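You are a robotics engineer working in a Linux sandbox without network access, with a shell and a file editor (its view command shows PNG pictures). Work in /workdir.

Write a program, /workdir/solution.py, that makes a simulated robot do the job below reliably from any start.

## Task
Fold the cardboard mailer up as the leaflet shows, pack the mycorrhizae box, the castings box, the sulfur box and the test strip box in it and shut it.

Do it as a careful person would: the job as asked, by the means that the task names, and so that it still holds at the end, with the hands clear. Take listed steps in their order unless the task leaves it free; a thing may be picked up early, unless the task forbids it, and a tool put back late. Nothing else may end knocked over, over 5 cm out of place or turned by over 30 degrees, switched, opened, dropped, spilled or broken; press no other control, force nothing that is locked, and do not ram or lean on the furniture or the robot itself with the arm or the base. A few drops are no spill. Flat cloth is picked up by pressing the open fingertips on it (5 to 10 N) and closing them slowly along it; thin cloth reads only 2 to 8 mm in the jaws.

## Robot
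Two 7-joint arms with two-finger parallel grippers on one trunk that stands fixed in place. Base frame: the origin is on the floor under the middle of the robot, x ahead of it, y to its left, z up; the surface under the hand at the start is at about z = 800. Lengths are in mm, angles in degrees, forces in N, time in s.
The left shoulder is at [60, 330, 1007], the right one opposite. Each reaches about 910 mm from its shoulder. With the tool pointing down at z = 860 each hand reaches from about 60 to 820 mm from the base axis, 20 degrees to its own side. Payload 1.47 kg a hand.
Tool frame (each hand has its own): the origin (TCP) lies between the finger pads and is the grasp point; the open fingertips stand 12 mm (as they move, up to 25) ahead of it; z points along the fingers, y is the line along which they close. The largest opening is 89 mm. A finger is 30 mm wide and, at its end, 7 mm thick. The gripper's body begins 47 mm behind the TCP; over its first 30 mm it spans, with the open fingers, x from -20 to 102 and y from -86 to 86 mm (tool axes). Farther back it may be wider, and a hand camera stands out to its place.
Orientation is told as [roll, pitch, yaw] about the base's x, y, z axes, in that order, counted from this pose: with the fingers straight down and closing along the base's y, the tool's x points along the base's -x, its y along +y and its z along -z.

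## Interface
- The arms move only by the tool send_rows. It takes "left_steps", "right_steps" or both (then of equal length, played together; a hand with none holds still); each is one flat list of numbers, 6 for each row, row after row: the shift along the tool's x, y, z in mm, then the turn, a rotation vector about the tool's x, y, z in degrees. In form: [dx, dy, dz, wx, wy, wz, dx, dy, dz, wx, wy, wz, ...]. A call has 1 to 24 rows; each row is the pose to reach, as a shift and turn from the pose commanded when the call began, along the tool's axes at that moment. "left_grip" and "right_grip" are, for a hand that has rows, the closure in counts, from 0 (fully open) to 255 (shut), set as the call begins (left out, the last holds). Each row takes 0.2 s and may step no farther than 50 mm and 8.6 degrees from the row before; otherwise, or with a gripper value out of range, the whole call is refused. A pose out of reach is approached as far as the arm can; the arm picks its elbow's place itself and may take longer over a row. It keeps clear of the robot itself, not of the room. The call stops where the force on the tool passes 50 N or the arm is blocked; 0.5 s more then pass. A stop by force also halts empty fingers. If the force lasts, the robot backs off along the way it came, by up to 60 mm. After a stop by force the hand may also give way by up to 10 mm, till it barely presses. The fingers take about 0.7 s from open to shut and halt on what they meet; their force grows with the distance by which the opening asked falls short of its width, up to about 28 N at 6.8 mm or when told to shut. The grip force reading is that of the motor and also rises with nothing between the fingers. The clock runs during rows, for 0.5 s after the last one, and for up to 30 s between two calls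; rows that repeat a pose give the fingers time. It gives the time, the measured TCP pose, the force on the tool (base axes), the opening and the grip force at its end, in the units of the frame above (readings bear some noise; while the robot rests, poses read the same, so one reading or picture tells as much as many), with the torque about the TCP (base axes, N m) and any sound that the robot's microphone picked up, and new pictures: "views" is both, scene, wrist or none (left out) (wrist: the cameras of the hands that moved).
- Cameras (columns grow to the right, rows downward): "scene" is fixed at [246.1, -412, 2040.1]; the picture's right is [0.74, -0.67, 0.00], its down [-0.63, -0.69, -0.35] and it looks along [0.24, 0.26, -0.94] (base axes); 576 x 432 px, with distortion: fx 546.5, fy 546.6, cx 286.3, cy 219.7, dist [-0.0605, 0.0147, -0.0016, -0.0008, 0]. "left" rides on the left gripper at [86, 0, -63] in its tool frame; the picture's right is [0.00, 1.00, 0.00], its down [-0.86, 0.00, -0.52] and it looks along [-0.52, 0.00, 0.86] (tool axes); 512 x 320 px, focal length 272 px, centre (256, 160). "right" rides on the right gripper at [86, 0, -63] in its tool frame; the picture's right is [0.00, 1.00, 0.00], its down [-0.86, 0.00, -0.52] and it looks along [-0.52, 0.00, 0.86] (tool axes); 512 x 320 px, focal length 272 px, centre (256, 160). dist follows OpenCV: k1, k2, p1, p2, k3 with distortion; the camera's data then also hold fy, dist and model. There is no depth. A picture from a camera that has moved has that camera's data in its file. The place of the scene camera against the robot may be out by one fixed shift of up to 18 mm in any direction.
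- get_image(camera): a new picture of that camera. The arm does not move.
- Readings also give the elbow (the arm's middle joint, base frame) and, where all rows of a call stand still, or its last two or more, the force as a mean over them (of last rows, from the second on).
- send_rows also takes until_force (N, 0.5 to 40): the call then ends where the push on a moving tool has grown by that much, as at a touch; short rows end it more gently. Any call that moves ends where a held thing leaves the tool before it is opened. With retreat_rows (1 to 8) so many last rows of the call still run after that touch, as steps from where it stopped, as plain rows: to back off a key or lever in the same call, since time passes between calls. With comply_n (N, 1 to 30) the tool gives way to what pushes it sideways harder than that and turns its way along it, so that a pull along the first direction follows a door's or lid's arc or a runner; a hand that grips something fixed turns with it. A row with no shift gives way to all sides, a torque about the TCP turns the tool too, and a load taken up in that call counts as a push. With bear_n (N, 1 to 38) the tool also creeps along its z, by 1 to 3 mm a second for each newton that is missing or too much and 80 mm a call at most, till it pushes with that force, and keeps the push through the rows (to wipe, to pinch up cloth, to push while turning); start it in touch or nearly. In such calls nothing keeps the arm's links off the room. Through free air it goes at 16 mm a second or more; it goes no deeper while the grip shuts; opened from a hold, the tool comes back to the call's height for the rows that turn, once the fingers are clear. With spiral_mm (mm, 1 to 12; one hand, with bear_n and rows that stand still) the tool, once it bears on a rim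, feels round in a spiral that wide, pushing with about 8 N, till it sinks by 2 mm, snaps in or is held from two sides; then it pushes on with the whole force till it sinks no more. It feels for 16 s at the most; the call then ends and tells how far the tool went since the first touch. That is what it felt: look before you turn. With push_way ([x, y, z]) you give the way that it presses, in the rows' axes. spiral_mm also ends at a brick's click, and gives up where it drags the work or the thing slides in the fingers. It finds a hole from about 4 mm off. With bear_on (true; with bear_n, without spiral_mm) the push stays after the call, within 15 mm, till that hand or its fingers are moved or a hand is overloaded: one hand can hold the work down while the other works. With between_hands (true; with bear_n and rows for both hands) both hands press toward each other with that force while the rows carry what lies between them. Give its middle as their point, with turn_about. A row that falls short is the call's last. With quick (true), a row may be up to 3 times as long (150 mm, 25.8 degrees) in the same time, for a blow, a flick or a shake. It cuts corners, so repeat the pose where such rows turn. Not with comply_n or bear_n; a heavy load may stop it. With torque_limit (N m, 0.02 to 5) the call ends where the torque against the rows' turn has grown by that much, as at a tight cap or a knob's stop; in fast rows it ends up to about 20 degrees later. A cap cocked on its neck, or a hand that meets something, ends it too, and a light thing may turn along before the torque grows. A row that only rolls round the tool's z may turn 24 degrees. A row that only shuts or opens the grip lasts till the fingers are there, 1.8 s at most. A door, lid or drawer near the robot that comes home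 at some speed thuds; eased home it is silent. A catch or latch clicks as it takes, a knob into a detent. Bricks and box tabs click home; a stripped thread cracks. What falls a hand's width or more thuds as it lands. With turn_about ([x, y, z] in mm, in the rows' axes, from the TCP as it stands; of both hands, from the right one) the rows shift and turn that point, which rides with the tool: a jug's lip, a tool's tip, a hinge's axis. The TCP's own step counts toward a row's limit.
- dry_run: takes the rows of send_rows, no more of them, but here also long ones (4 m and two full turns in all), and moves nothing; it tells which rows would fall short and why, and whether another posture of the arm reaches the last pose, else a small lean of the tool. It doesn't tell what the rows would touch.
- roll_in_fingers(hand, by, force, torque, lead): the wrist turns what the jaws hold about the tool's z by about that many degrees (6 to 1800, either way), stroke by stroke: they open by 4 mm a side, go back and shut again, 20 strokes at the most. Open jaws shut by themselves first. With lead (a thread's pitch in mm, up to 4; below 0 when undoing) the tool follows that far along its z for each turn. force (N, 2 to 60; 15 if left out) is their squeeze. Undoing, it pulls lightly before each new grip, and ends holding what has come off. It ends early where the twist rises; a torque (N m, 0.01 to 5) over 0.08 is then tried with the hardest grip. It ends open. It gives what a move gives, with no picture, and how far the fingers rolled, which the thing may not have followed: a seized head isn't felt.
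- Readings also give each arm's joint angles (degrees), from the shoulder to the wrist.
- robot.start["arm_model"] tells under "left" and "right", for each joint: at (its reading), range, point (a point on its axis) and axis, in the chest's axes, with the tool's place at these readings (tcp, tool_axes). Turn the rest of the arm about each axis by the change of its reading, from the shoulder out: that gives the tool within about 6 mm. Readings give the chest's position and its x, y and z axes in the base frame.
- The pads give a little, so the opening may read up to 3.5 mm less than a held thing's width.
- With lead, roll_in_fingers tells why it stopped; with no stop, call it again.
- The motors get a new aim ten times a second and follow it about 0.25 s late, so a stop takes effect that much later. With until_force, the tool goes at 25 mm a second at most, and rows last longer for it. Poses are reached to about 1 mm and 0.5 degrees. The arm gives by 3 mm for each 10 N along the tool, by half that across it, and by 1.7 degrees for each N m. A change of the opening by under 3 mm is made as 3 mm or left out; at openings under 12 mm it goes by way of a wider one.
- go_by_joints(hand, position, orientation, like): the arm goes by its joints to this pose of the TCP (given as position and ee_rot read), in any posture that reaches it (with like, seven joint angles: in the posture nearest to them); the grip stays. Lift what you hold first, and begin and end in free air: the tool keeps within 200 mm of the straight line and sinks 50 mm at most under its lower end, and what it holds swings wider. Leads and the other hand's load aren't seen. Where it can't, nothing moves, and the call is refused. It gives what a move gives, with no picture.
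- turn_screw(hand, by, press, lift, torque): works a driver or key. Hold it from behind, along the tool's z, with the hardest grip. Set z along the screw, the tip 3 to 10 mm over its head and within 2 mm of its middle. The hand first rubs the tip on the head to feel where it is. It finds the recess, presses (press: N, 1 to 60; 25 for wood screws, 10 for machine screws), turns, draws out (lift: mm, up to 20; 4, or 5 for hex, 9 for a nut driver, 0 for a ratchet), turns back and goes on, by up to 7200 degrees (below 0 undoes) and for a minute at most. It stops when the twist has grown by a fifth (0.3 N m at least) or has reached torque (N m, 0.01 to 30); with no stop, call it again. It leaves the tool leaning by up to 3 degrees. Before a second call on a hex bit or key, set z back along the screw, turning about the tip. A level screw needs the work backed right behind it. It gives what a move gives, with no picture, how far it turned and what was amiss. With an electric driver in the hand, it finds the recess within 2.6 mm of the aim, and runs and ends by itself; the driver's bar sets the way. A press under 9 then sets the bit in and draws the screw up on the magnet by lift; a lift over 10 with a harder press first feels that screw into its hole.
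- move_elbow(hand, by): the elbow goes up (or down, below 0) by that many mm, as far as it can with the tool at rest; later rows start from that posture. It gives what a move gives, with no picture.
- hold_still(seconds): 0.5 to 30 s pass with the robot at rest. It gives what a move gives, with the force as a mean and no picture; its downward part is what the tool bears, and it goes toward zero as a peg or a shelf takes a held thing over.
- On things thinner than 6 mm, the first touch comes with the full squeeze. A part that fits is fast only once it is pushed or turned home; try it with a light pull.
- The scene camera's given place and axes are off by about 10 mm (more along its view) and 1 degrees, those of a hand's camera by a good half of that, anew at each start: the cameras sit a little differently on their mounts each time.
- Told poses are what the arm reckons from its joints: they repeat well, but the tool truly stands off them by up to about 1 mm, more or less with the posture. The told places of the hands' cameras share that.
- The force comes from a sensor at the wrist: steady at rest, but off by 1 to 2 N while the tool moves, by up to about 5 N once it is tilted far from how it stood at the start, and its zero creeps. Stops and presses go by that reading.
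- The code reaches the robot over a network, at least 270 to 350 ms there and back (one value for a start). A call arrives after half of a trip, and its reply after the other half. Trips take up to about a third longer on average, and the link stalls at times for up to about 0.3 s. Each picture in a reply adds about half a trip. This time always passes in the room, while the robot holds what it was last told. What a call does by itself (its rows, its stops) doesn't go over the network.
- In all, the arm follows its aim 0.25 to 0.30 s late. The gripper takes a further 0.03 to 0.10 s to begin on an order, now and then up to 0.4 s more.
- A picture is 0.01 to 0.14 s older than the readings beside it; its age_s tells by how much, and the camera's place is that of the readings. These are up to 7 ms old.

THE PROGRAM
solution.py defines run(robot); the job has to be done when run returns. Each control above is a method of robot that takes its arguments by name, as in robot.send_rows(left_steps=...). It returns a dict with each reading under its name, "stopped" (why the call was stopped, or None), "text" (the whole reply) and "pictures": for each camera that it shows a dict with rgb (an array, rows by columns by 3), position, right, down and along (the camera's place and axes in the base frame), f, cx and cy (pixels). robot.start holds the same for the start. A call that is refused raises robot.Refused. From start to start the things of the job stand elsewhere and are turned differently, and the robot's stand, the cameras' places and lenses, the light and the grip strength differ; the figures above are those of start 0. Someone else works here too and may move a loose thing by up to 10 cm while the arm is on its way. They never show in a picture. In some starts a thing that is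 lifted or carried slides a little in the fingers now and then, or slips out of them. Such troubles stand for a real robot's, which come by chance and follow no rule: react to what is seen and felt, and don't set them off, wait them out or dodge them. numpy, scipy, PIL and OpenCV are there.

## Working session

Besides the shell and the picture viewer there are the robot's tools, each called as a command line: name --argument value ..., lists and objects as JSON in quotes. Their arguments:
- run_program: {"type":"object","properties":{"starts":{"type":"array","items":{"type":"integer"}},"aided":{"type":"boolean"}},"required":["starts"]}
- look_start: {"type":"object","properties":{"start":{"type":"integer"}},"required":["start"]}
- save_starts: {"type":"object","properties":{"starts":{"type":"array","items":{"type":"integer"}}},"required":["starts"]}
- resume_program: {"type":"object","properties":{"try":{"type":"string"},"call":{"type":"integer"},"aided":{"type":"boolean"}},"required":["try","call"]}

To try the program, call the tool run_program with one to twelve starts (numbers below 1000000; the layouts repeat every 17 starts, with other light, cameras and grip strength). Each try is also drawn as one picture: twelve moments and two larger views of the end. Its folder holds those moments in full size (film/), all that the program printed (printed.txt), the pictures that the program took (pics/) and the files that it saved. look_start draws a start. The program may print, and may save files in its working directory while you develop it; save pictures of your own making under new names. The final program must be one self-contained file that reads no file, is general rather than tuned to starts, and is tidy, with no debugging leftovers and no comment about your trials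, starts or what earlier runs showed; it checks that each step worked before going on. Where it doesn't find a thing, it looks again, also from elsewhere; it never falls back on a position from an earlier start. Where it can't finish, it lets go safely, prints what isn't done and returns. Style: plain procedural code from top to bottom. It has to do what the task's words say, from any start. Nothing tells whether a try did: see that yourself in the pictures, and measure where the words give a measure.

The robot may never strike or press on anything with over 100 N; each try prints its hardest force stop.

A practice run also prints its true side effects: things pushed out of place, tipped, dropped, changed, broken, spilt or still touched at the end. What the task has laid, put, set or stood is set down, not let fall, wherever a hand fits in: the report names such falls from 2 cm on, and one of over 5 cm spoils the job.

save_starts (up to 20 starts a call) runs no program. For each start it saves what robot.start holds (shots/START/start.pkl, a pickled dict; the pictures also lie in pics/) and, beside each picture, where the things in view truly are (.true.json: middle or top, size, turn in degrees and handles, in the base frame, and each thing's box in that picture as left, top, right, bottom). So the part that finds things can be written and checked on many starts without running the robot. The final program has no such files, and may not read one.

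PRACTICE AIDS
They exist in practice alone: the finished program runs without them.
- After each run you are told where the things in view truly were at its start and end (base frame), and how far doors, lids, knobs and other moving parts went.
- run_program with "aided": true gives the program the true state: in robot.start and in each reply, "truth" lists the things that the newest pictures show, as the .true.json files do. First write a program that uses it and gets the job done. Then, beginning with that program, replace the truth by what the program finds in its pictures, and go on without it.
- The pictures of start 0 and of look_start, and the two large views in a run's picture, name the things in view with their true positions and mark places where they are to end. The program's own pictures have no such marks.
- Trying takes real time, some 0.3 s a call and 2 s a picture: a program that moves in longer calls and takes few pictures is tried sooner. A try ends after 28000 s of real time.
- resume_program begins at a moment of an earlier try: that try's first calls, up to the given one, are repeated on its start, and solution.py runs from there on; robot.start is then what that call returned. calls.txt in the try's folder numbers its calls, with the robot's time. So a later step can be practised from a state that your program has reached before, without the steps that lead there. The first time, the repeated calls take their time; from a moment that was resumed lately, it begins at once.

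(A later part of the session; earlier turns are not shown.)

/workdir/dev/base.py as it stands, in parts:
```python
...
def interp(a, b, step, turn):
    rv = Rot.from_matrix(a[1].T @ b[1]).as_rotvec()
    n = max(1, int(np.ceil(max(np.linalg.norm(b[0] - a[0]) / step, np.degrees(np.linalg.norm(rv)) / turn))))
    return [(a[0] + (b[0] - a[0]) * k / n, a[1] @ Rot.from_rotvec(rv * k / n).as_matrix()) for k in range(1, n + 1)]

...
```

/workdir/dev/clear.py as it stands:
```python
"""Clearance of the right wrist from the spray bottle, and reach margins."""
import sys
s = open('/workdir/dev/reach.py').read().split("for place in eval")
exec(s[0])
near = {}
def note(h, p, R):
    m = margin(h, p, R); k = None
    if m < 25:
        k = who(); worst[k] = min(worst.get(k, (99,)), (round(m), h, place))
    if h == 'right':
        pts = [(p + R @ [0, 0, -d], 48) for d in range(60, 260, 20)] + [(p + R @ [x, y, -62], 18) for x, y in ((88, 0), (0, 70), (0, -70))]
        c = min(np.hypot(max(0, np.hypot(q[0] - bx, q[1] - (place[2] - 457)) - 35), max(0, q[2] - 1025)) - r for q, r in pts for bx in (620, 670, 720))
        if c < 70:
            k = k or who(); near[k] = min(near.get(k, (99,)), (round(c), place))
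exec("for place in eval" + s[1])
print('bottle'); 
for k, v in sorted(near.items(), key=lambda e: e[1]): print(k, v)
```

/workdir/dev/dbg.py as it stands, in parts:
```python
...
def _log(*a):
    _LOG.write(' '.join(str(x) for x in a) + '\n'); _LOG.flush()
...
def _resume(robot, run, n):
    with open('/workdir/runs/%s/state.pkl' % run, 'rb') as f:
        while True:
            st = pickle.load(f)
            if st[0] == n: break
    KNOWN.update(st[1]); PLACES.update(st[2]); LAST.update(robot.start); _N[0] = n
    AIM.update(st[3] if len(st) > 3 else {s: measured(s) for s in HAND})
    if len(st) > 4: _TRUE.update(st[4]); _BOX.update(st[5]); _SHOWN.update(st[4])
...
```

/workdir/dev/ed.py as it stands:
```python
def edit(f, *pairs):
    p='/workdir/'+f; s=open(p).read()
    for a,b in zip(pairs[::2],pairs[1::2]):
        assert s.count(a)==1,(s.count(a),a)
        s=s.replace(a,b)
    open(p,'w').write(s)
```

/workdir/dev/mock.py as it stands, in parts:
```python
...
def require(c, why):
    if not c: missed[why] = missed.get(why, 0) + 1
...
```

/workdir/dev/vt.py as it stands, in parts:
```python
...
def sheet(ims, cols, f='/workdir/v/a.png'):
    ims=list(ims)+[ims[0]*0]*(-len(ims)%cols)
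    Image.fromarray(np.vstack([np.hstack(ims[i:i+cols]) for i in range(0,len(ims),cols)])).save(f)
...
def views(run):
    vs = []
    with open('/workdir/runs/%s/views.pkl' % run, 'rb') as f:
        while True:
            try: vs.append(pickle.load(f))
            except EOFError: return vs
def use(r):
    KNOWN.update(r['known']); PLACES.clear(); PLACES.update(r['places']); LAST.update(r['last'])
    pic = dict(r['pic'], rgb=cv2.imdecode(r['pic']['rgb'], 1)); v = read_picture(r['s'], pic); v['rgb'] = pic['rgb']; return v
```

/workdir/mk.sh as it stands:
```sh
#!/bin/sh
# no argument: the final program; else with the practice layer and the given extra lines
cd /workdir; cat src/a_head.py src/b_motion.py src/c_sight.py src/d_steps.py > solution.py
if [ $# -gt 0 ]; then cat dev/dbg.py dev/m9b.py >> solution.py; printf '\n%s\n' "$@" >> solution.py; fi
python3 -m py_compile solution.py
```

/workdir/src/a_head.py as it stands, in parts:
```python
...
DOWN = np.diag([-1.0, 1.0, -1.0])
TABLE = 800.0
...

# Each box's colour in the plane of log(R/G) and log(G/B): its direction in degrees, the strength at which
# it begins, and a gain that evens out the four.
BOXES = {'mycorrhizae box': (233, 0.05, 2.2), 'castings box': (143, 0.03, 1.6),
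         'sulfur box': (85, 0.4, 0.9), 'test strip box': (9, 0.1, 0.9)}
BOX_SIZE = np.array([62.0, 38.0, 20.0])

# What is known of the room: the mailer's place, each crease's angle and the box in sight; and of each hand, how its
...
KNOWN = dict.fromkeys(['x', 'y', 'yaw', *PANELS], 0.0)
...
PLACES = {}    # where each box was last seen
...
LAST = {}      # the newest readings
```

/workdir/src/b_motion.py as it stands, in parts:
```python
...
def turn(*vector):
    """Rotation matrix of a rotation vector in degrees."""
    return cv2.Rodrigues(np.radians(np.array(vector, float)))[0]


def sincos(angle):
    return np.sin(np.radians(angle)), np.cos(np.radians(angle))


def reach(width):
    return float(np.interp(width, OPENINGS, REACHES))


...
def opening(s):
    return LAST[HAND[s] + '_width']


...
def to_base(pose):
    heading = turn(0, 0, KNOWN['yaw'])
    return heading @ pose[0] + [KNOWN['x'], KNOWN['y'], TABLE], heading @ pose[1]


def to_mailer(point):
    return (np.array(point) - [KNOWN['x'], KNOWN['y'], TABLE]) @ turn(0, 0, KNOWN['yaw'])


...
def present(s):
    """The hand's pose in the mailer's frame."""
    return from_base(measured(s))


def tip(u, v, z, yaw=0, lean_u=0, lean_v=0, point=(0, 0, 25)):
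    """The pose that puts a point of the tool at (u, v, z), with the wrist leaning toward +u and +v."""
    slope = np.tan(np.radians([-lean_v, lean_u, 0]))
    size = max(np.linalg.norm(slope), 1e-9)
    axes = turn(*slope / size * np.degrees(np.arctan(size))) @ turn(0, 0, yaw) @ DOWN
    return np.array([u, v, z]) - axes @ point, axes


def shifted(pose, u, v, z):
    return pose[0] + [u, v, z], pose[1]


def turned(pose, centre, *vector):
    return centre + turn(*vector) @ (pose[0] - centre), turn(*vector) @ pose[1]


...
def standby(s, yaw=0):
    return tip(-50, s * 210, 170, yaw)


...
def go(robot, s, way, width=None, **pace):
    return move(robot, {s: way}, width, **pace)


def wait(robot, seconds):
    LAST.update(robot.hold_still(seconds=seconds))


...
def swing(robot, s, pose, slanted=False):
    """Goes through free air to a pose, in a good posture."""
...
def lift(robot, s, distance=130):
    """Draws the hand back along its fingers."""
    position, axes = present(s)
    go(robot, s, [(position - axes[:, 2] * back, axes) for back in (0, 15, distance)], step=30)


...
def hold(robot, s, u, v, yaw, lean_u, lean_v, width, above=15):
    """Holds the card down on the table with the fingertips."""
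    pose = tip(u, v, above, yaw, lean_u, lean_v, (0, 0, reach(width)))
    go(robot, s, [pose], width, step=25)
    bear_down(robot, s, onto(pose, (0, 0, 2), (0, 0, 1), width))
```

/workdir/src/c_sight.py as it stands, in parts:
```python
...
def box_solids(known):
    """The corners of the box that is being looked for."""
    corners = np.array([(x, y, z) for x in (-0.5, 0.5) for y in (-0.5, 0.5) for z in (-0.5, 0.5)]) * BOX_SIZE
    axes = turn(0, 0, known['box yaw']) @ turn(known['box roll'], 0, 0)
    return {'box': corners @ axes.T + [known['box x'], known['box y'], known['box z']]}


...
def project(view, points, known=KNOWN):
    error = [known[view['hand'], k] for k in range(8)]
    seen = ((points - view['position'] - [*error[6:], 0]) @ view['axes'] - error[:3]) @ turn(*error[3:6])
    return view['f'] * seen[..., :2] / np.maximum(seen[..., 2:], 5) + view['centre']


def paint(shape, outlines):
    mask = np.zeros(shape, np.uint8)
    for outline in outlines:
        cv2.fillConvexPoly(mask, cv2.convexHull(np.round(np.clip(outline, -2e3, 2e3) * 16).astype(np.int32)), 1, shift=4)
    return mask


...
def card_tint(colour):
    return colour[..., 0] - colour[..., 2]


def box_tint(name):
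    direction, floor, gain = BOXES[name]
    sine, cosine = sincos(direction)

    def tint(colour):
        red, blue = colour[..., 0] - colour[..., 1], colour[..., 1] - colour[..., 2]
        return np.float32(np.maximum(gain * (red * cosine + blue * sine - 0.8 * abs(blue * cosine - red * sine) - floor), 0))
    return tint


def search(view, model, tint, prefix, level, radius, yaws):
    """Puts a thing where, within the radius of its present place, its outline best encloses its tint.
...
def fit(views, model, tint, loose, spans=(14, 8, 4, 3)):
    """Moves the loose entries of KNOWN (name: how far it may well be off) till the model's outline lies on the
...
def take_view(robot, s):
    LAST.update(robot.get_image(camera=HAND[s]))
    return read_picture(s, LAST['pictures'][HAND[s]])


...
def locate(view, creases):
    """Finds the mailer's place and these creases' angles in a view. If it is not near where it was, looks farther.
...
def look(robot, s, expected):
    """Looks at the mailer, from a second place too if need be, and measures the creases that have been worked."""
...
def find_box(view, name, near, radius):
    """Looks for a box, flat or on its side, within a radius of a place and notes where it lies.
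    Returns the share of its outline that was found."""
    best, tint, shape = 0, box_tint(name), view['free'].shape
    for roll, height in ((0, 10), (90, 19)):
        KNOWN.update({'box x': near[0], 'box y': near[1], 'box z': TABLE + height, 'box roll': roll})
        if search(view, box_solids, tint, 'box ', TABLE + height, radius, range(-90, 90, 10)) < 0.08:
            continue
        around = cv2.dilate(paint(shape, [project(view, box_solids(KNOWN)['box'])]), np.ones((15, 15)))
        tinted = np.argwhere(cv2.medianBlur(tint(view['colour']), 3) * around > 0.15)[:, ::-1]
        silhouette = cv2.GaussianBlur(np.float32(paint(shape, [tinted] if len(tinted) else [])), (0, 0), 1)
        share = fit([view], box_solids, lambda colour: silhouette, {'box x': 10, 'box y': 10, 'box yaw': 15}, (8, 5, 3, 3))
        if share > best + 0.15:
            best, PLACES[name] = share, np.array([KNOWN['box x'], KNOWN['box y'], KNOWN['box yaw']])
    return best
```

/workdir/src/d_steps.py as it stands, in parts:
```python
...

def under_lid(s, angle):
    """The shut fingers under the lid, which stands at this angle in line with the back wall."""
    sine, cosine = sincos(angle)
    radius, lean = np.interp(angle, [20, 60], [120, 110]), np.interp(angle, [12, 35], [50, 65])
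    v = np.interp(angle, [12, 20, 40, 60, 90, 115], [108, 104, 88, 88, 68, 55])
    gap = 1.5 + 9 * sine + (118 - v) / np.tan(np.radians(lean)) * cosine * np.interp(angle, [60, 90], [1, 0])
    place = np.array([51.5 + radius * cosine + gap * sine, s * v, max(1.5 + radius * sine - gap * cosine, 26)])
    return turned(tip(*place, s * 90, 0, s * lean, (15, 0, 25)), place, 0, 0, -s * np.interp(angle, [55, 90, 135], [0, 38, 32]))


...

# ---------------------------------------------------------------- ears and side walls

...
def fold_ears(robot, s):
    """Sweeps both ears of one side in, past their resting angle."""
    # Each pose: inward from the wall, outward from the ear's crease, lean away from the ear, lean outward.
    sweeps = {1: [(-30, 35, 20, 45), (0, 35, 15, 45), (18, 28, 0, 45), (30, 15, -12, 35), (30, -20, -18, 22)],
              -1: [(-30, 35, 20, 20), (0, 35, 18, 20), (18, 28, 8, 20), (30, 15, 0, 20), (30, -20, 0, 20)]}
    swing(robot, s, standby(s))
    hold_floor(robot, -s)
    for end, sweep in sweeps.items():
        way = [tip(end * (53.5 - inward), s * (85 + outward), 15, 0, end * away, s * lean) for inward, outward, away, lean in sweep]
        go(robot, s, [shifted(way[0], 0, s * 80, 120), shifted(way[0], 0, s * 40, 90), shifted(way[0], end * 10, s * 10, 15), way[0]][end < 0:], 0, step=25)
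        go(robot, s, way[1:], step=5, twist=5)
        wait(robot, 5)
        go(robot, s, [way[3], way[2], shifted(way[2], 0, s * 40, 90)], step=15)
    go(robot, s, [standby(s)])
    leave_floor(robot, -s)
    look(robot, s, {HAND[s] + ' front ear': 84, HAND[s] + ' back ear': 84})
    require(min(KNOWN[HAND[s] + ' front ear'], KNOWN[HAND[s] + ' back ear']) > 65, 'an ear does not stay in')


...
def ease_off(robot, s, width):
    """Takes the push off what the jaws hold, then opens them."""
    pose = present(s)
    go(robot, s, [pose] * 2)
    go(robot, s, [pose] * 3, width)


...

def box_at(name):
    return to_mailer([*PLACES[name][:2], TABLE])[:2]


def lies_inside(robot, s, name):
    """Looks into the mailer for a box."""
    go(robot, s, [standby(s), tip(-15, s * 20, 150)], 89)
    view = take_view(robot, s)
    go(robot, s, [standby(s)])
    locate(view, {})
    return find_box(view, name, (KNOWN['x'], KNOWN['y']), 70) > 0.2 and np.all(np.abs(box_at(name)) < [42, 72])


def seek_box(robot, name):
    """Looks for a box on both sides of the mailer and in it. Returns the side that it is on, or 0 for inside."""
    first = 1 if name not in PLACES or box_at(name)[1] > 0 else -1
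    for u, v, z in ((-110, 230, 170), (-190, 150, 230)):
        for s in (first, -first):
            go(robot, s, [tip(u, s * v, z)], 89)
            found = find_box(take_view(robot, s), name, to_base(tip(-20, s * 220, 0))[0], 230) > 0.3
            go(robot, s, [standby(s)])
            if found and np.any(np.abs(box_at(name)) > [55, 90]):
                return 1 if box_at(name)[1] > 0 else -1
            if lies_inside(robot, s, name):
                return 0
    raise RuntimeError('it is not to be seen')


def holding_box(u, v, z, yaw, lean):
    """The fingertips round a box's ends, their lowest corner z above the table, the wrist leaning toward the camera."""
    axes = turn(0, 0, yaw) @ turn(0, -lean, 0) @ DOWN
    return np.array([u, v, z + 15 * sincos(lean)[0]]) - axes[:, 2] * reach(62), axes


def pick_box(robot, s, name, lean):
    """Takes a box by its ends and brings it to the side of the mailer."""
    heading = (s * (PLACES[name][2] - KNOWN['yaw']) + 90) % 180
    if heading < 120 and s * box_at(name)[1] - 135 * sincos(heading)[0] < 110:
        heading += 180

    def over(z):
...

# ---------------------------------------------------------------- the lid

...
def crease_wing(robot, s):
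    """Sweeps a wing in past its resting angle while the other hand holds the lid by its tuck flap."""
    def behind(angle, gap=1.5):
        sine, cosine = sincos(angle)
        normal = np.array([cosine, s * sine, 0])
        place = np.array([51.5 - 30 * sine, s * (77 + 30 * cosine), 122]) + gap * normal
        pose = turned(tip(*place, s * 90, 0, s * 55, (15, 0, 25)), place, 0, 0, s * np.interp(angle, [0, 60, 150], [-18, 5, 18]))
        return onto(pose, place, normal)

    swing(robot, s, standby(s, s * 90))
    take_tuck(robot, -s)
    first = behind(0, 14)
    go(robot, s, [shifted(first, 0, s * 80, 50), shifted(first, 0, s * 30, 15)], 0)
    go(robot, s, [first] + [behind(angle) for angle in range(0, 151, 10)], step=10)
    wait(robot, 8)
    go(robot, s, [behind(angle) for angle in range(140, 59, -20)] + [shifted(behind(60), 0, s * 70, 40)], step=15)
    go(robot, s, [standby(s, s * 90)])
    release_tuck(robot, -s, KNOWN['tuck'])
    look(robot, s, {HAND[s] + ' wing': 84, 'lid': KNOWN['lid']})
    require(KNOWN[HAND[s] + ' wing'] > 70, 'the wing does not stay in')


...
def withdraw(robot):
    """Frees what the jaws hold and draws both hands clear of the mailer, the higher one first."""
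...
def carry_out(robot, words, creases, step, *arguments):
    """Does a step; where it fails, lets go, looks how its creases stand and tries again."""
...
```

```bash
cd /workdir && cat > /tmp/fb.py <<'E'
DARK=float(os.environ.get('DARK',-1.8)); RING=int(os.environ.get('RING',15))
def find_box(view, name, near, radius):
    best, tint, shape = 0, box_tint(name), view['free'].shape
    dark = (view['colour'].max(2) < DARK) & (card_tint(view['colour']) < 0.3)
    marked = cv2.medianBlur(np.uint8((tint(view['colour']) > 0.15) | dark) * view['free'], 3)
    for roll, height in ((0, 10), (90, 19)):
        KNOWN.update({'box x': near[0], 'box y': near[1], 'box z': TABLE + height, 'box roll': roll})
        if search(view, box_solids, tint, 'box ', TABLE + height, radius, range(-90, 90, 10)) < 0.08:
            continue
        around = cv2.dilate(paint(shape, [project(view, box_solids(KNOWN)['box'])]), np.ones((RING, RING)))
        tinted = np.argwhere(marked * around)[:, ::-1]
        silhouette = cv2.GaussianBlur(np.float32(paint(shape, [tinted] if len(tinted) else [])), (0, 0), 1)
        share = fit([view], box_solids, lambda colour: silhouette, {'box x': 10, 'box y': 10, 'box yaw': 15}, (8, 5, 3, 3))
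        if share > best + 0.15:
            best, PLACES[name] = share, np.array([KNOWN['box x'], KNOWN['box y'], KNOWN['box yaw']])
    return best
E
for d in -1.5 -1.8; do echo $d; DARK=$d python3 dev/boxeval.py /tmp/fb.py; done
cat > /tmp/t2.py <<'E'
import os
exec(open('/workdir/dev/vt.py').read())
ims=[];ims2=[]
for run,n in (('069_start5',246),('074_start11',237),('069_start5',316),('074_start9',333)):
    r=[r for r in views(run) if r['n']==n][0]; v=use(r)
    ims.append(v['rgb']); m=v['colour'].max(2)
    ims2.append(np.stack([(m<-1.5)*255,(m<-1.8)*255,(card_tint(v['colour'])<0.3)*120],-1).astype('u1'))
sheet(ims+ims2,4)
E
python3 /tmp/t2.py
```

```text
-1.5
seek_box myco 15 share min/10/50 [0.56 0.6  0.75] pos 50/90/max [1.2 3.5 8.5] yaw [1.8 3.5 4.9]
seek_box cast 4 share min/10/50 [1. 1. 1.] pos 50/90/max [1.  1.3 1.3] yaw [0.2 0.5 0.5]
seek_box sulf 11 share min/10/50 [0.76 0.76 0.95] pos 50/90/max [1.4 1.7 2.9] yaw [0.8 1.4 1.5]
pick_box myco 26 share min/10/50 [0.35 0.61 0.79] pos 50/90/max [1.3 2.4 4. ] yaw [ 0.6  3.3 12.2]
pick_box cast 26 share min/10/50 [0.52 0.58 0.81] pos 50/90/max [0.9 1.9 5.9] yaw [0.4 0.9 5.2]
pick_box sulf 20 share min/10/50 [0.53 0.58 0.69] pos 50/90/max [0.9 1.3 1.4] yaw [0.5 1.1 2.3]
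pick_box test 20 share min/10/50 [0.7  0.83 0.99] pos 50/90/max [0.9 1.2 1.3] yaw [0.2 0.5 0.7]
lies_inside myco 40 share min/10/50 [0.28 0.55 0.8 ] pos 50/90/max [ 2.1  4.7 13.2] yaw [ 0.9  3.6 17.9]
lies_inside cast 30 share min/10/50 [0.34 0.43 0.48] pos 50/90/max [ 3.7  9.3 14. ] yaw [ 3.9  8.8 15.6]
lies_inside sulf 20 share min/10/50 [0.56 0.59 0.75] pos 50/90/max [3.1 4.  8.2] yaw [1.  2.1 3. ]
lies_inside test 10 share min/10/50 [0.4  0.43 0.52] pos 50/90/max [2.7 6.1 6.6] yaw [ 4.2  8.7 10.5]
('069_start5', 316, 'lies_inside', 'castings box') [ 0.45 14.02  9.25]
('069_start5', 297, 'lies_inside', 'mycorrhizae box') [ 0.28 13.23  5.89]
('074_start11', 303, 'lies_inside', 'castings box') [ 0.48 10.45  3.3 ]
('074_start7', 327, 'lies_inside', 'castings box') [0.49 9.86 5.7 ]
('074_start9', 333, 'lies_inside', 'castings box') [0.51 9.2  1.26]
('074_start11', 237, 'seek_box', 'mycorrhizae box') [0.63 8.49 2.82]
('074_start8', 296, 'lies_inside', 'sulfur box') [0.77 8.19 1.06]
('069_start3', 330, 'lies_inside', 'castings box') [0.52 8.08 3.46]
-1.8
seek_box myco 15 share min/10/50 [0.29 0.55 0.69] pos 50/90/max [1.2 3.5 8.8] yaw [ 2.1  5.7 13.8]
seek_box cast 4 share min/10/50 [1. 1. 1.] pos 50/90/max [1.  1.3 1.3] yaw [0.2 0.5 0.5]
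seek_box sulf 11 share min/10/50 [0.76 0.76 0.95] pos 50/90/max [1.4 1.7 2.9] yaw [0.8 1.4 1.5]
pick_box myco 26 share min/10/50 [0.53 0.64 0.83] pos 50/90/max [0.9 1.7 3.1] yaw [0.7 1.7 3.9]
pick_box cast 26 share min/10/50 [0.53 0.68 0.9 ] pos 50/90/max [0.8 1.6 3. ] yaw [0.5 0.9 1.8]
pick_box sulf 20 share min/10/50 [0.52 0.58 0.69] pos 50/90/max [0.9 1.3 1.4] yaw [0.4 0.9 1.3]
pick_box test 20 share min/10/50 [0.7  0.94 1.  ] pos 50/90/max [0.9 1.2 1.3] yaw [0.2 0.5 0.7]
lies_inside myco 40 share min/10/50 [0.54 0.64 0.8 ] pos 50/90/max [2.7 4.3 5.8] yaw [0.9 2.1 8.4]
lies_inside cast 30 share min/10/50 [0.37 0.41 0.51] pos 50/90/max [ 3.1  5.4 15.6] yaw [ 3.8  7.9 11.6]
lies_inside sulf 20 share min/10/50 [0.62 0.66 0.8 ] pos 50/90/max [3.2 4.  4.9] yaw [0.8 2.2 2.8]
lies_inside test 10 share min/10/50 [0.53 0.53 0.56] pos 50/90/max [3.1 4.8 7.3] yaw [3.5 4.3 5.3]
('074_start11', 303, 'lies_inside', 'castings box') [ 0.48 15.56 11.62]
('074_start11', 237, 'seek_box', 'mycorrhizae box') [ 0.29  8.78 13.76]
('074_start11', 323, 'lies_inside', 'test strip box') [0.56 7.29 1.45]
('074_start7', 327, 'lies_inside', 'castings box') [0.5  6.31 0.35]
('069_start12', 353, 'lies_inside', 'castings box') [0.41 5.99 8.51]
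('074_start0', 292, 'lies_inside', 'mycorrhizae box') [0.67 5.78 0.02]
('074_start0', 311, 'lies_inside', 'mycorrhizae box') [0.64 5.61 0.19]
('069_start5', 316, 'lies_inside', 'castings box') [0.55 5.36 0.73]
```

View /workdir/v/a.png

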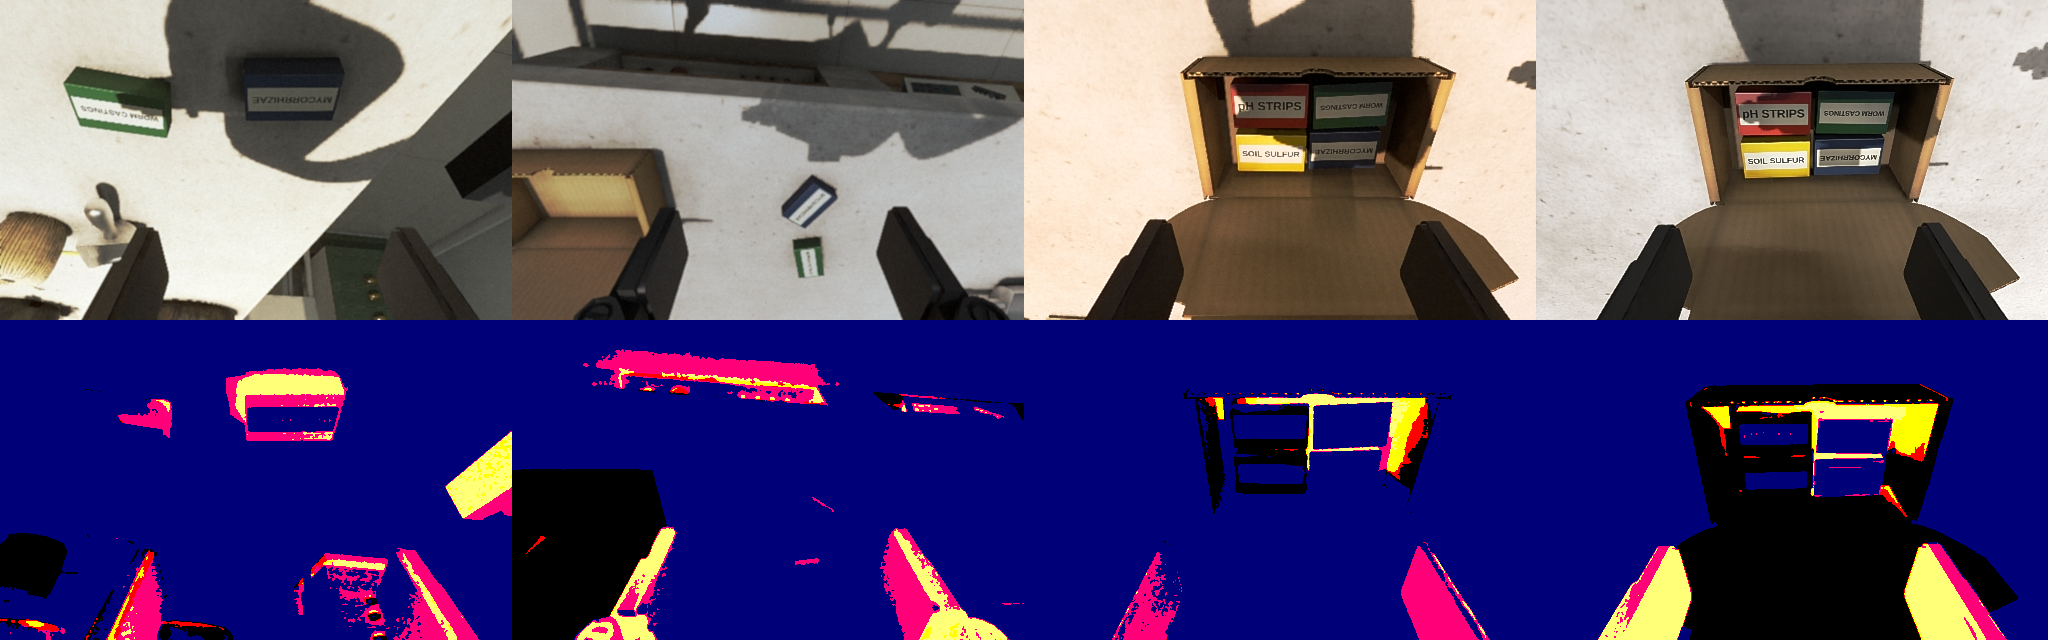

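```bash
cd /workdir && cat > /tmp/e.py <<'E'
exec(open('/workdir/dev/ed.py').read())
edit('src/a_head.py',
"""# Each box's colour in the plane of log(R/G) and log(G/B): its direction in degrees, the strength at which
# it begins, and a gain that evens out the four.
BOXES = {'mycorrhizae box': (233, 0.05, 2.2), 'castings box': (143, 0.03, 1.6),
         'sulfur box': (85, 0.4, 0.9), 'test strip box': (9, 0.1, 0.9)}
BOX_SIZE = np.array([62.0, 38.0, 20.0])
""",
"""# Each box's colour in the plane of log(R/G) and log(G/B): its direction in degrees, the strength at which
# it begins, a gain that evens out the four, and the log brightness under which shade hides that colour.
BOXES = {'mycorrhizae box': (233, 0.05, 2.2, -1.85), 'castings box': (143, 0.03, 1.6, -4),
         'sulfur box': (85, 0.4, 0.9, -4), 'test strip box': (9, 0.1, 0.9, -4)}
BOX_SIZE = np.array([62.0, 38.0, 20.0])
""")
edit('src/c_sight.py',
"    direction, floor, gain = BOXES[name]\n", "    direction, floor, gain, _ = BOXES[name]\n",
"""    best, tint, shape = 0, box_tint(name), view['free'].shape
""",
"""    best, tint, shape = 0, box_tint(name), view['free'].shape
    shaded = (view['colour'].max(2) < BOXES[name][3]) & (card_tint(view['colour']) < 0.3)
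    marked = cv2.medianBlur(np.uint8((tint(view['colour']) > 0.15) | shaded), 3) * view['free']
""",
"np.argwhere(cv2.medianBlur(tint(view['colour']), 3) * around > 0.15)[:, ::-1]", "np.argwhere(marked * around)[:, ::-1]")

s = open('src/d_steps.py').read()
a, b = s.index('def under_lid'), s.index('# ---------------------------------------------------------------- ears and side walls')
s = s[:a] + '''def under_lid(angle):
    """The left hand's shut fingers under the lid, which stands at this angle in line with the back wall."""
    sine, cosine = sincos(angle)
    radius, lean = np.interp(angle, [20, 60], [120, 110]), np.interp(angle, [12, 35], [50, 65])
    v = np.interp(angle, [12, 20, 40, 60, 90, 115], [108, 104, 88, 88, 68, 55])
    gap = 1.5 + 9 * sine + (118 - v) / np.tan(np.radians(lean)) * cosine * np.interp(angle, [60, 90], [1, 0])
    place = np.array([51.5 + radius * cosine + gap * sine, v, max(1.5 + radius * sine - gap * cosine, 26)])
    return turned(tip(*place, 90, 0, lean, (15, 0, 25)), place, 0, 0, -np.interp(angle, [55, 90, 135], [0, 38, 32]))


def fold_back(robot):
    """The left hand swings the lid and back wall over; the right one holds the floor down, then the side flap."""
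    swing(robot, 1, standby(1, 90))
    swing(robot, -1, tip(5, 0, 170, 0, -15))
    go(robot, -1, [tip(5, 0, 50, 0, -10), tip(0, 0, 18, 0, -10)], 72, step=20)
    hold(robot, -1, -15, 0, 0, -15, 0, 72)
    first = under_lid(10)
    go(robot, 1, [tip(60, 200, 130, 90, 0, 50), shifted(first, 0, 40, 50), shifted(first, 0, 25, 0), first], 0, step=20)
    go(robot, 1, [under_lid(angle) for angle in range(15, 106, 5)])
    go(robot, 1, [under_lid(angle) for angle in range(100, 39, -5)])
    lift(robot, -1)
    go(robot, -1, [standby(-1)])
    swing(robot, -1, standby(-1, -270))
    go(robot, -1, [tip(0, -160, 130, -270, 0, -20)])
    hold(robot, -1, 0, -160, -270, 0, -20, 72)
    go(robot, 1, [under_lid(angle) for angle in [*range(45, 136, 5), 139]])
    wait(robot, 10)
    go(robot, 1, [under_lid(angle) for angle in range(135, 54, -5)] + [shifted(under_lid(55), 0, 70, 30), standby(1, 90)])
    lift(robot, -1, 150)
    go(robot, -1, [standby(-1, -270)])
    look(robot, -1, {'back': 85, 'lid': 2, 'front': KNOWN['front']})
    require(KNOWN['back'] > 70, 'the back wall does not stand')


''' + s[b:]
a, b = s.index('def box_at'), s.index('# ---------------------------------------------------------------- the lid')
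s = s[:a] + '''def box_at(name):
    return to_mailer([*PLACES[name][:2], TABLE])[:2]


def is_inside(name):
    return np.all(np.abs(box_at(name)) < [48, 78])


def glance(robot, s, u, v, z):
    go(robot, s, [standby(s), tip(u, s * v, z)], 89)
    view = take_view(robot, s)
    go(robot, s, [standby(s)])
    return view


def seen_inside(robot, s, name):
    """Looks into the mailer for a box."""
    view = glance(robot, s, -15, 20, 150)
    locate(view, {})
    return find_box(view, name, (KNOWN['x'], KNOWN['y']), 70) > 0.2 and is_inside(name)


def seek_box(robot, name):
    """Looks for a box on both sides of the mailer, before it and in it. Returns the side that it is on."""
    first = 1 if name not in PLACES or box_at(name)[1] > 0 else -1
    for u, v, z in ((-110, 230, 170), (-110, 60, 170), (-190, 150, 230)):
        for s in (first, -first):
            found = find_box(glance(robot, s, u, v, z), name, to_base(tip(-20, s * v, 0))[0], 230) > 0.3
            if (found and not is_inside(name)) or seen_inside(robot, s, name):
                return 1 if box_at(name)[1] > 0 else -1
    raise RuntimeError('it is not to be seen')


def holding_box(u, v, z, yaw, lean):
    """The fingertips round a box's ends, their lowest corner z above the table, the wrist leaning toward the camera."""
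    axes = turn(0, 0, yaw) @ turn(0, -lean, 0) @ DOWN
    return np.array([u, v, z + 15 * sincos(lean)[0]]) - axes[:, 2] * reach(62), axes


def pick_box(robot, s, name, lean):
    """Takes a box by its ends, with the camera away from the lid, and turns it square beside the mailer."""
    least = -35 if s * box_at(name)[1] < 200 else 0
    heading = (s * (PLACES[name][2] - KNOWN['yaw']) + 90 - least) % 180 + least
    if 35 < heading < 120 and s * box_at(name)[1] - 135 * sincos(heading)[0] < 110:
        heading += 180

    def over(z):
        u, v = box_at(name)
        change = (s * (PLACES[name][2] - KNOWN['yaw']) - heading) % 180 - 90
        return holding_box(min(u, -74) if abs(v) < 115 else u, v, z, s * (heading + change), lean)

    def beside(z):
        return [holding_box(-85, s * 240, z, s * max(heading, 0) * part, lean) for part in (0, 0.5, 1)]

    go(robot, s, beside(130) + [over(110)], 89)
    for z, radius in ((65, 130), (40, 30)):
        before = box_at(name)
        require(find_box(take_view(robot, s), name, PLACES[name], radius) > 0.3, 'it is not where it was')
        require(np.linalg.norm(box_at(name) - before) < 25, 'it has been moved')
        go(robot, s, [over(z)], 89 if z > 40 else 76)
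    go(robot, s, [over(8)], step=5, until_force=8)
    require(not LAST['stopped'], 'the fingers come down on something')
    go(robot, s, [over(8)] * 4, 57)
    require(opening(s) > 59, 'the jaws shut on nothing')
    go(robot, s, [over(40)] + beside(40)[::-1], step=25)
    require(opening(s) > 59, 'it has slipped out of the jaws')


def put_box(robot, s, u, v, lean):
    """Carries the box low to the front wall, which it crosses side on, and sets it in its place."""
    def at(u, v, z):
        return holding_box(u, v, z, 0, lean)

    go(robot, s, [at(-90, s * 130, 36), at(-90, 0.85 * v, 36)], step=25)
    require(opening(s) > 59, 'it has slipped out of the jaws')
    go(robot, s, [at(-88, 0.85 * v, 72), at(-16, 0.85 * v, 72), at(max(u - 20, -14), 0.85 * v, 54)], step=20)
    require(opening(s) > 59, 'it has slipped out of the jaws')
    go(robot, s, [at(min(u, 20), 0.85 * v, 42), at(u, v, 34), at(u, v, 24)], step=5, until_force=10)
    ease_off(robot, s, 67)
    go(robot, s, [shifted(present(s), *offset) for offset in ((0, -0.06 * v, 8), (0, -0.25 * v, 21), (-15, -0.25 * v, 90))], step=15)


def slide_box(robot, s, name, u, v, lean):
    """Slides a box in the mailer to its place with the shut fingertips on its top."""
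    start = np.maximum(box_at(name), [-26, -99])
    go(robot, s, [holding_box(*start, z, 0, 2) for z in (120, 60)], 0)
    go(robot, s, [holding_box(*start, 18, 0, 2)], step=3, until_force=2)
    height = (present(s)[0] - holding_box(*start, 1.5, 0, 2)[0])[2]
    go(robot, s, [holding_box(*start, height, 0, 2), holding_box(u, v, height, 0, lean)], step=4)
    go(robot, s, [shifted(present(s), 0, 0, 15), shifted(present(s), -15, 0, 90)], step=15)


def free_place(s, name):
    """The place for a box as (u, v, the hand's lean): on this side of the mailer if may be, and at the back first."""
    places = [(u, side * 33, lean) for side in (s, -s) for u, lean in ((28, 20), (-17, 6))]
    others = [box_at(other) for other in PLACES if other != name]
    return next((place for place in places if all(np.any(np.abs(other - place[:2]) > [30, 50]) for other in others)), places[1])


def pack_box(robot, name):
    s = seek_box(robot, name)
    u, v, lean = free_place(s, name)
    if not is_inside(name):
        pick_box(robot, s, name, lean)
        put_box(robot, s, u, v, lean)
        require(seen_inside(robot, s, name), 'it is not in the mailer')
    if box_at(name)[0] < u - 6:
        slide_box(robot, s, name, u, v, lean)
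        require(seen_inside(robot, s, name), 'it is not in the mailer')


''' + s[b:]
open('src/d_steps.py', 'w').write(s)
E
python3 /tmp/e.py && ./mk.sh && python3 dev/mock.py && sed -i "s/'lies_inside'/'lies_inside'/" dev/boxeval.py && python3 dev/boxeval.py | head -11 && python3 dev/clear.py "[(600,-100,-108,0),(550,100,100,0),(600,0,0,3),(600,-60,-60,-3)]"
```

```text
The mailer is folded, packed and shut.
calls 368 t 958 {'the hand finds nothing to press on': 10}
seek_box myco 15 share min/10/50 [0.29 0.55 0.69] pos 50/90/max [1.6 3.5 8.8] yaw [ 2.1  5.7 13.8]
seek_box cast 4 share min/10/50 [1. 1. 1.] pos 50/90/max [1.  1.3 1.3] yaw [0.2 0.5 0.5]
seek_box sulf 11 share min/10/50 [0.76 0.76 0.95] pos 50/90/max [1.4 1.7 2.9] yaw [0.8 1.4 1.5]
pick_box myco 26 share min/10/50 [0.55 0.64 0.81] pos 50/90/max [0.9 1.6 2.8] yaw [0.5 1.5 3.7]
pick_box cast 26 share min/10/50 [0.65 0.75 0.92] pos 50/90/max [0.7 1.4 1.9] yaw [0.4 0.7 1. ]
pick_box sulf 20 share min/10/50 [0.52 0.58 0.69] pos 50/90/max [0.9 1.3 1.4] yaw [0.4 0.9 1.3]
pick_box test 20 share min/10/50 [0.7  0.94 1.  ] pos 50/90/max [0.9 1.2 1.3] yaw [0.2 0.5 0.7]
lies_inside myco 40 share min/10/50 [0.53 0.65 0.76] pos 50/90/max [2.8 4.5 6.2] yaw [0.9 2.1 9. ]
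lies_inside cast 30 share min/10/50 [0.33 0.59 0.75] pos 50/90/max [ 3.8  7.1 14.5] yaw [ 1.7  7.1 29.1]
lies_inside sulf 20 share min/10/50 [0.66 0.76 0.81] pos 50/90/max [3.1 4.5 4.9] yaw [0.8 1.3 2.6]
lies_inside test 10 share min/10/50 [0.59 0.67 0.77] pos 50/90/max [2.6 3.5 4. ] yaw [1.2 2.4 3.2]
The mailer is folded, packed and shut.
The mailer is folded, packed and shut.
The mailer is folded, packed and shut.
The mailer is folded, packed and shut.
fold_front:612<fold_front (15, 'right', (600, 0, 0, 3))
fold_back:650<fold_back (16, 'left', (600, -60, -60, -3))
fold_back:651<fold_back (16, 'left', (600, -60, -60, -3))
fold_back:657<fold_back (16, 'left', (600, -60, -60, -3))
fold_back:659<fold_back (16, 'left', (600, -60, -60, -3))
square_up:570<square_up (18, 'left', (600, -100, -108, 0))
hold:292<fold_front (23, 'right', (600, 0, 0, 3))
lift:258<fold_front (23, 'right', (600, 0, 0, 3))
bottle
crease_wing:997<crease_wing (30, (600, -60, -60, -3))
crease_wing:998<crease_wing (39, (600, -60, -60, -3))
fold_ears:688<fold_ears (41, (600, -60, -60, -3))
crease_wing:1000<crease_wing (53, (600, 0, 0, 3))
fold_ears:689<fold_ears (67, (600, -60, -60, -3))
fold_ears:691<fold_ears (68, (600, 0, 0, 3))
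```

```bash
cd /workdir && cat > /tmp/e.py <<'E'
exec(open('/workdir/dev/ed.py').read())
edit('src/d_steps.py',
"[shifted(first, 0, s * 80, 50), shifted(first, 0, s * 30, 15)]", "[shifted(first, 0, s * 55, 60), shifted(first, 0, s * 25, 25)]",
"[shifted(way[0], 0, s * 80, 120), shifted(way[0], 0, s * 40, 90),", "[shifted(way[0], 0, s * 55, 130), shifted(way[0], 0, s * 35, 90),")
E
python3 /tmp/e.py && ./mk.sh && python3 dev/clear.py "[(600,-100,-108,0),(550,100,100,0),(600,0,0,3),(600,-60,-60,-3)]" | sed -n '/bottle/,$p'
for r in 074_start9 074_start11 074_start0 074_start7 074_start8 069_start3; do echo $r; grep -E -B1 "^== pack the myc" runs/$r/log.txt | cut -c1-150;  grep -A1 "^== pack the myc" runs/$r/log.txt | tail -1 | cut -c1-100; grep -o "@\[[^]]*\]" runs/$r/log.txt | tail -1; done
cat > /tmp/x1.py <<'E'
def _drop(robot, name, ud, z=72):
    s = seek_box(robot, name); u, v, lean = free_place(s, name)
    pick_box(robot, s, name, lean)
    at = lambda u, v, z: holding_box(u, v, z, 0, lean)
    go(robot, s, [at(-90, s * 130, 36), at(-90, 0.85 * v, 36)], step=25)
    go(robot, s, [at(-88, 0.85 * v, 72), at(ud, 0.85 * v, z)], step=20)
    go(robot, s, [at(ud, 0.85 * v, z)] * 3, 70)
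    _log('DROPPED', name, ud)
    withdraw(robot)
def _exp(robot):
    _resume(robot, _RUN, _CALL)
    for name, ud in zip(BOXES, _UD):
        if ud is not None: _drop(robot, name, ud)
        carry_out(robot, 'pack the ' + name, [], pack_box, name)
_main = _exp
E
```

```text
bottle
crease_wing:998<crease_wing (46, (600, -60, -60, -3))
crease_wing:1000<crease_wing (53, (600, 0, 0, 3))
crease_wing:997<crease_wing (54, (600, -60, -60, -3))
fold_ears:688<fold_ears (63, (550, 100, 100, 0))
fold_ears:689<fold_ears (67, (600, -60, -60, -3))
fold_ears:691<fold_ears (68, (600, 0, 0, 3))
074_start9
237 look:514 L(-50,210,183) w89
== pack the mycorrhizae box t=604
238 seek_box:867 L(-110,230,183) w89
@[516, 33, 3, 0]
074_start11
235 look:514 L(-50,210,182) w88
== pack the mycorrhizae box t=602
236 seek_box:867 L(-110,230,183) w88
@[505, -68, 5, 0]
074_start0
236 look:514 L(-49,211,184) w88
== pack the mycorrhizae box t=597
237 seek_box:867 L(-110,229,183) F(-1.4,-0.5,-0.6) w88
@[482, -9, -5, 0]
074_start7
234 look:514 L(-49,211,183) w88
== pack the mycorrhizae box t=589
235 seek_box:867 L(-111,230,183) w88
@[515, -64, 4, 0]
074_start8
238 look:514 L(-49,209,183) w88
== pack the mycorrhizae box t=619
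239 seek_box:867 L(-110,231,184) w88
@[512, 15, 6, 0]
069_start3
235 look:511 L(-50,210,183) F(-0.1,-1.3,0.7) w89
== pack the mycorrhizae box t=603
236 seek_box:864 L(-110,230,184) w89
@[505, -98, 4, 0]
```

```bash
cd /workdir && ./mk.sh "$(cat /tmp/x1.py)" "_RUN, _CALL, _UD = '074_start0', 236, (-60, -44, -28, -53)" && tail -3 solution.py
```

```text
_main = _exp

_RUN, _CALL, _UD = '074_start0', 236, (-60, -44, -28, -53)
```

resume_program --try "074_start0" --call 236 --aided true

```text
start 0: the program ran to its end; ended at 876 s after 150 calls; force stops 2, the hardest at 50 N; side effects: kit castings was dropped, not set down; castings box was let fall 6 cm into its place; picture: runs/077_start0/film.png
truly, at the start (base frame, mm): cardboard mailer middle [520.0, 11.0, 801.0], turned -109.0 degrees; mycorrhizae box middle [391.0, 261.0, 810.0], turned 11.0 degrees; cardboard mailer inside top [524.0, 9.0, 803.0], turned -109.0 degrees; castings box middle [515.0, 240.0, 810.0], turned 17.0 degrees; sulfur box middle [397.0, -297.0, 810.0], turned -13.0 degrees; test strip box middle [527.0, -312.0, 810.0], turned -25.0 degrees; cardboard mailer right inner wall middle [462.0, -153.0, 801.0], turned to -0.0 degrees (shut 90.0, open 0.0); cardboard mailer right wall top middle [472.0, -126.0, 801.0], turned to -0.0 degrees (shut 90.0, open 0.0); cardboard mailer right outer wall middle [482.0, -98.0, 801.0], turned to -0.0 degrees (shut 90.0, open 0.0); cardboard mailer right front ear middle [412.0, -65.0, 801.0], turned to -0.0 degrees (shut 90.0, open 0.0); cardboard mailer right back ear middle [557.0, -116.0, 801.0], turned to 0.0 degrees (shut 90.0, open 0.0); cardboard mailer left front ear middle [483.0, 137.0, 801.0], turned to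 -0.0 degrees (shut 90.0, open 0.0); cardboard mailer front wall middle [446.0, 36.0, 801.0], turned to 0.0 degrees (shut 90.0, open 0.0); cardboard mailer right lid wing middle [634.0, -132.0, 801.0], turned to 0.0 degrees (shut 90.0, open 0.0); small spray bottle middle [620.0, -485.0, 912.0], turned 110.0 degrees; cardboard mailer left outer wall middle [558.0, 119.0, 801.0], turned to -0.0 degrees (shut 90.0, open 0.0)
truly, at the end (base frame, mm): cardboard mailer middle [475.0, -15.0, 801.0], turned -96.0 degrees; mycorrhizae box middle [508.0, 15.0, 813.0], turned -95.0 degrees; cardboard mailer inside top [479.0, -15.0, 803.0], turned -96.0 degrees; castings box middle [470.0, 16.0, 813.0], turned -95.0 degrees; sulfur box middle [497.0, -61.0, 813.0], turned 79.0 degrees; test strip box middle [437.0, -44.0, 832.0], turned 88.0 degrees; cardboard mailer right lid wing middle [518.0, -116.0, 905.0], turned to -1.0 degrees (shut 90.0, open 0.0); cardboard mailer left lid wing middle [538.0, 75.0, 905.0], turned to 0.1 degrees (shut 90.0, open 0.0); cardboard mailer right wall top middle [466.0, -99.0, 854.0], turned to 93.3 degrees (shut 90.0, open 0.0); cardboard mailer left wall top middle [484.0, 70.0, 855.0], turned to 80.4 degrees (shut 90.0, open 0.0); cardboard mailer right outer wall middle [465.0, -103.0, 828.0], turned to 89.5 degrees (shut 90.0, open 0.0); cardboard mailer right inner wall middle [466.0, -96.0, 828.0], turned to 86.0 degrees (shut 90.0, open 0.0); cardboard mailer left outer wall middle [484.0, 73.0, 828.0], turned to 89.5 degrees (shut 90.0, open 0.0); cardboard mailer left inner wall middle [483.0, 66.0, 830.0], turned to 98.7 degrees (shut 90.0, open 0.0); cardboard mailer tuck flap middle [530.0, -21.0, 977.0], turned to -0.1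 degrees (shut 90.0, open 0.0); cardboard mailer lid middle [528.0, -20.0, 904.0], turned to -1.5 degrees (shut 90.0, open 0.0)
truly, parts that move: cardboard mailer right inner wall turns from 90 (shut) to 0 (open) degrees: -0 at the start, -0 to 109.2 on the way, 86 at the end; cardboard mailer right wall top turns from 90 (shut) to 0 (open) degrees: -0 at the start, -0 to 94.9 on the way, 93.3 at the end; cardboard mailer right outer wall turns from 90 (shut) to 0 (open) degrees: -0 at the start, -0.1 to 92 on the way, 89.5 at the end; cardboard mailer right front ear turns from 90 (shut) to 0 (open) degrees: -0 at the start, -5.5 to 151 on the way, 89.4 at the end; cardboard mailer right back ear turns from 90 (shut) to 0 (open) degrees: 0 at the start, -9.6 to 144.9 on the way, 89.4 at the end; cardboard mailer left front ear turns from 90 (shut) to 0 (open) degrees: -0 at the start, -5.5 to 147.1 on the way, 89.4 at the end; cardboard mailer front wall turns from 90 (shut) to 0 (open) degrees: 0 at the start, 0 to 137.3 on the way, 89.4 at the end; cardboard mailer right lid wing turns from 90 (shut) to 0 (open) degrees: 0 at the start, -1 to 1.5 on the way, -1 at the end
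```

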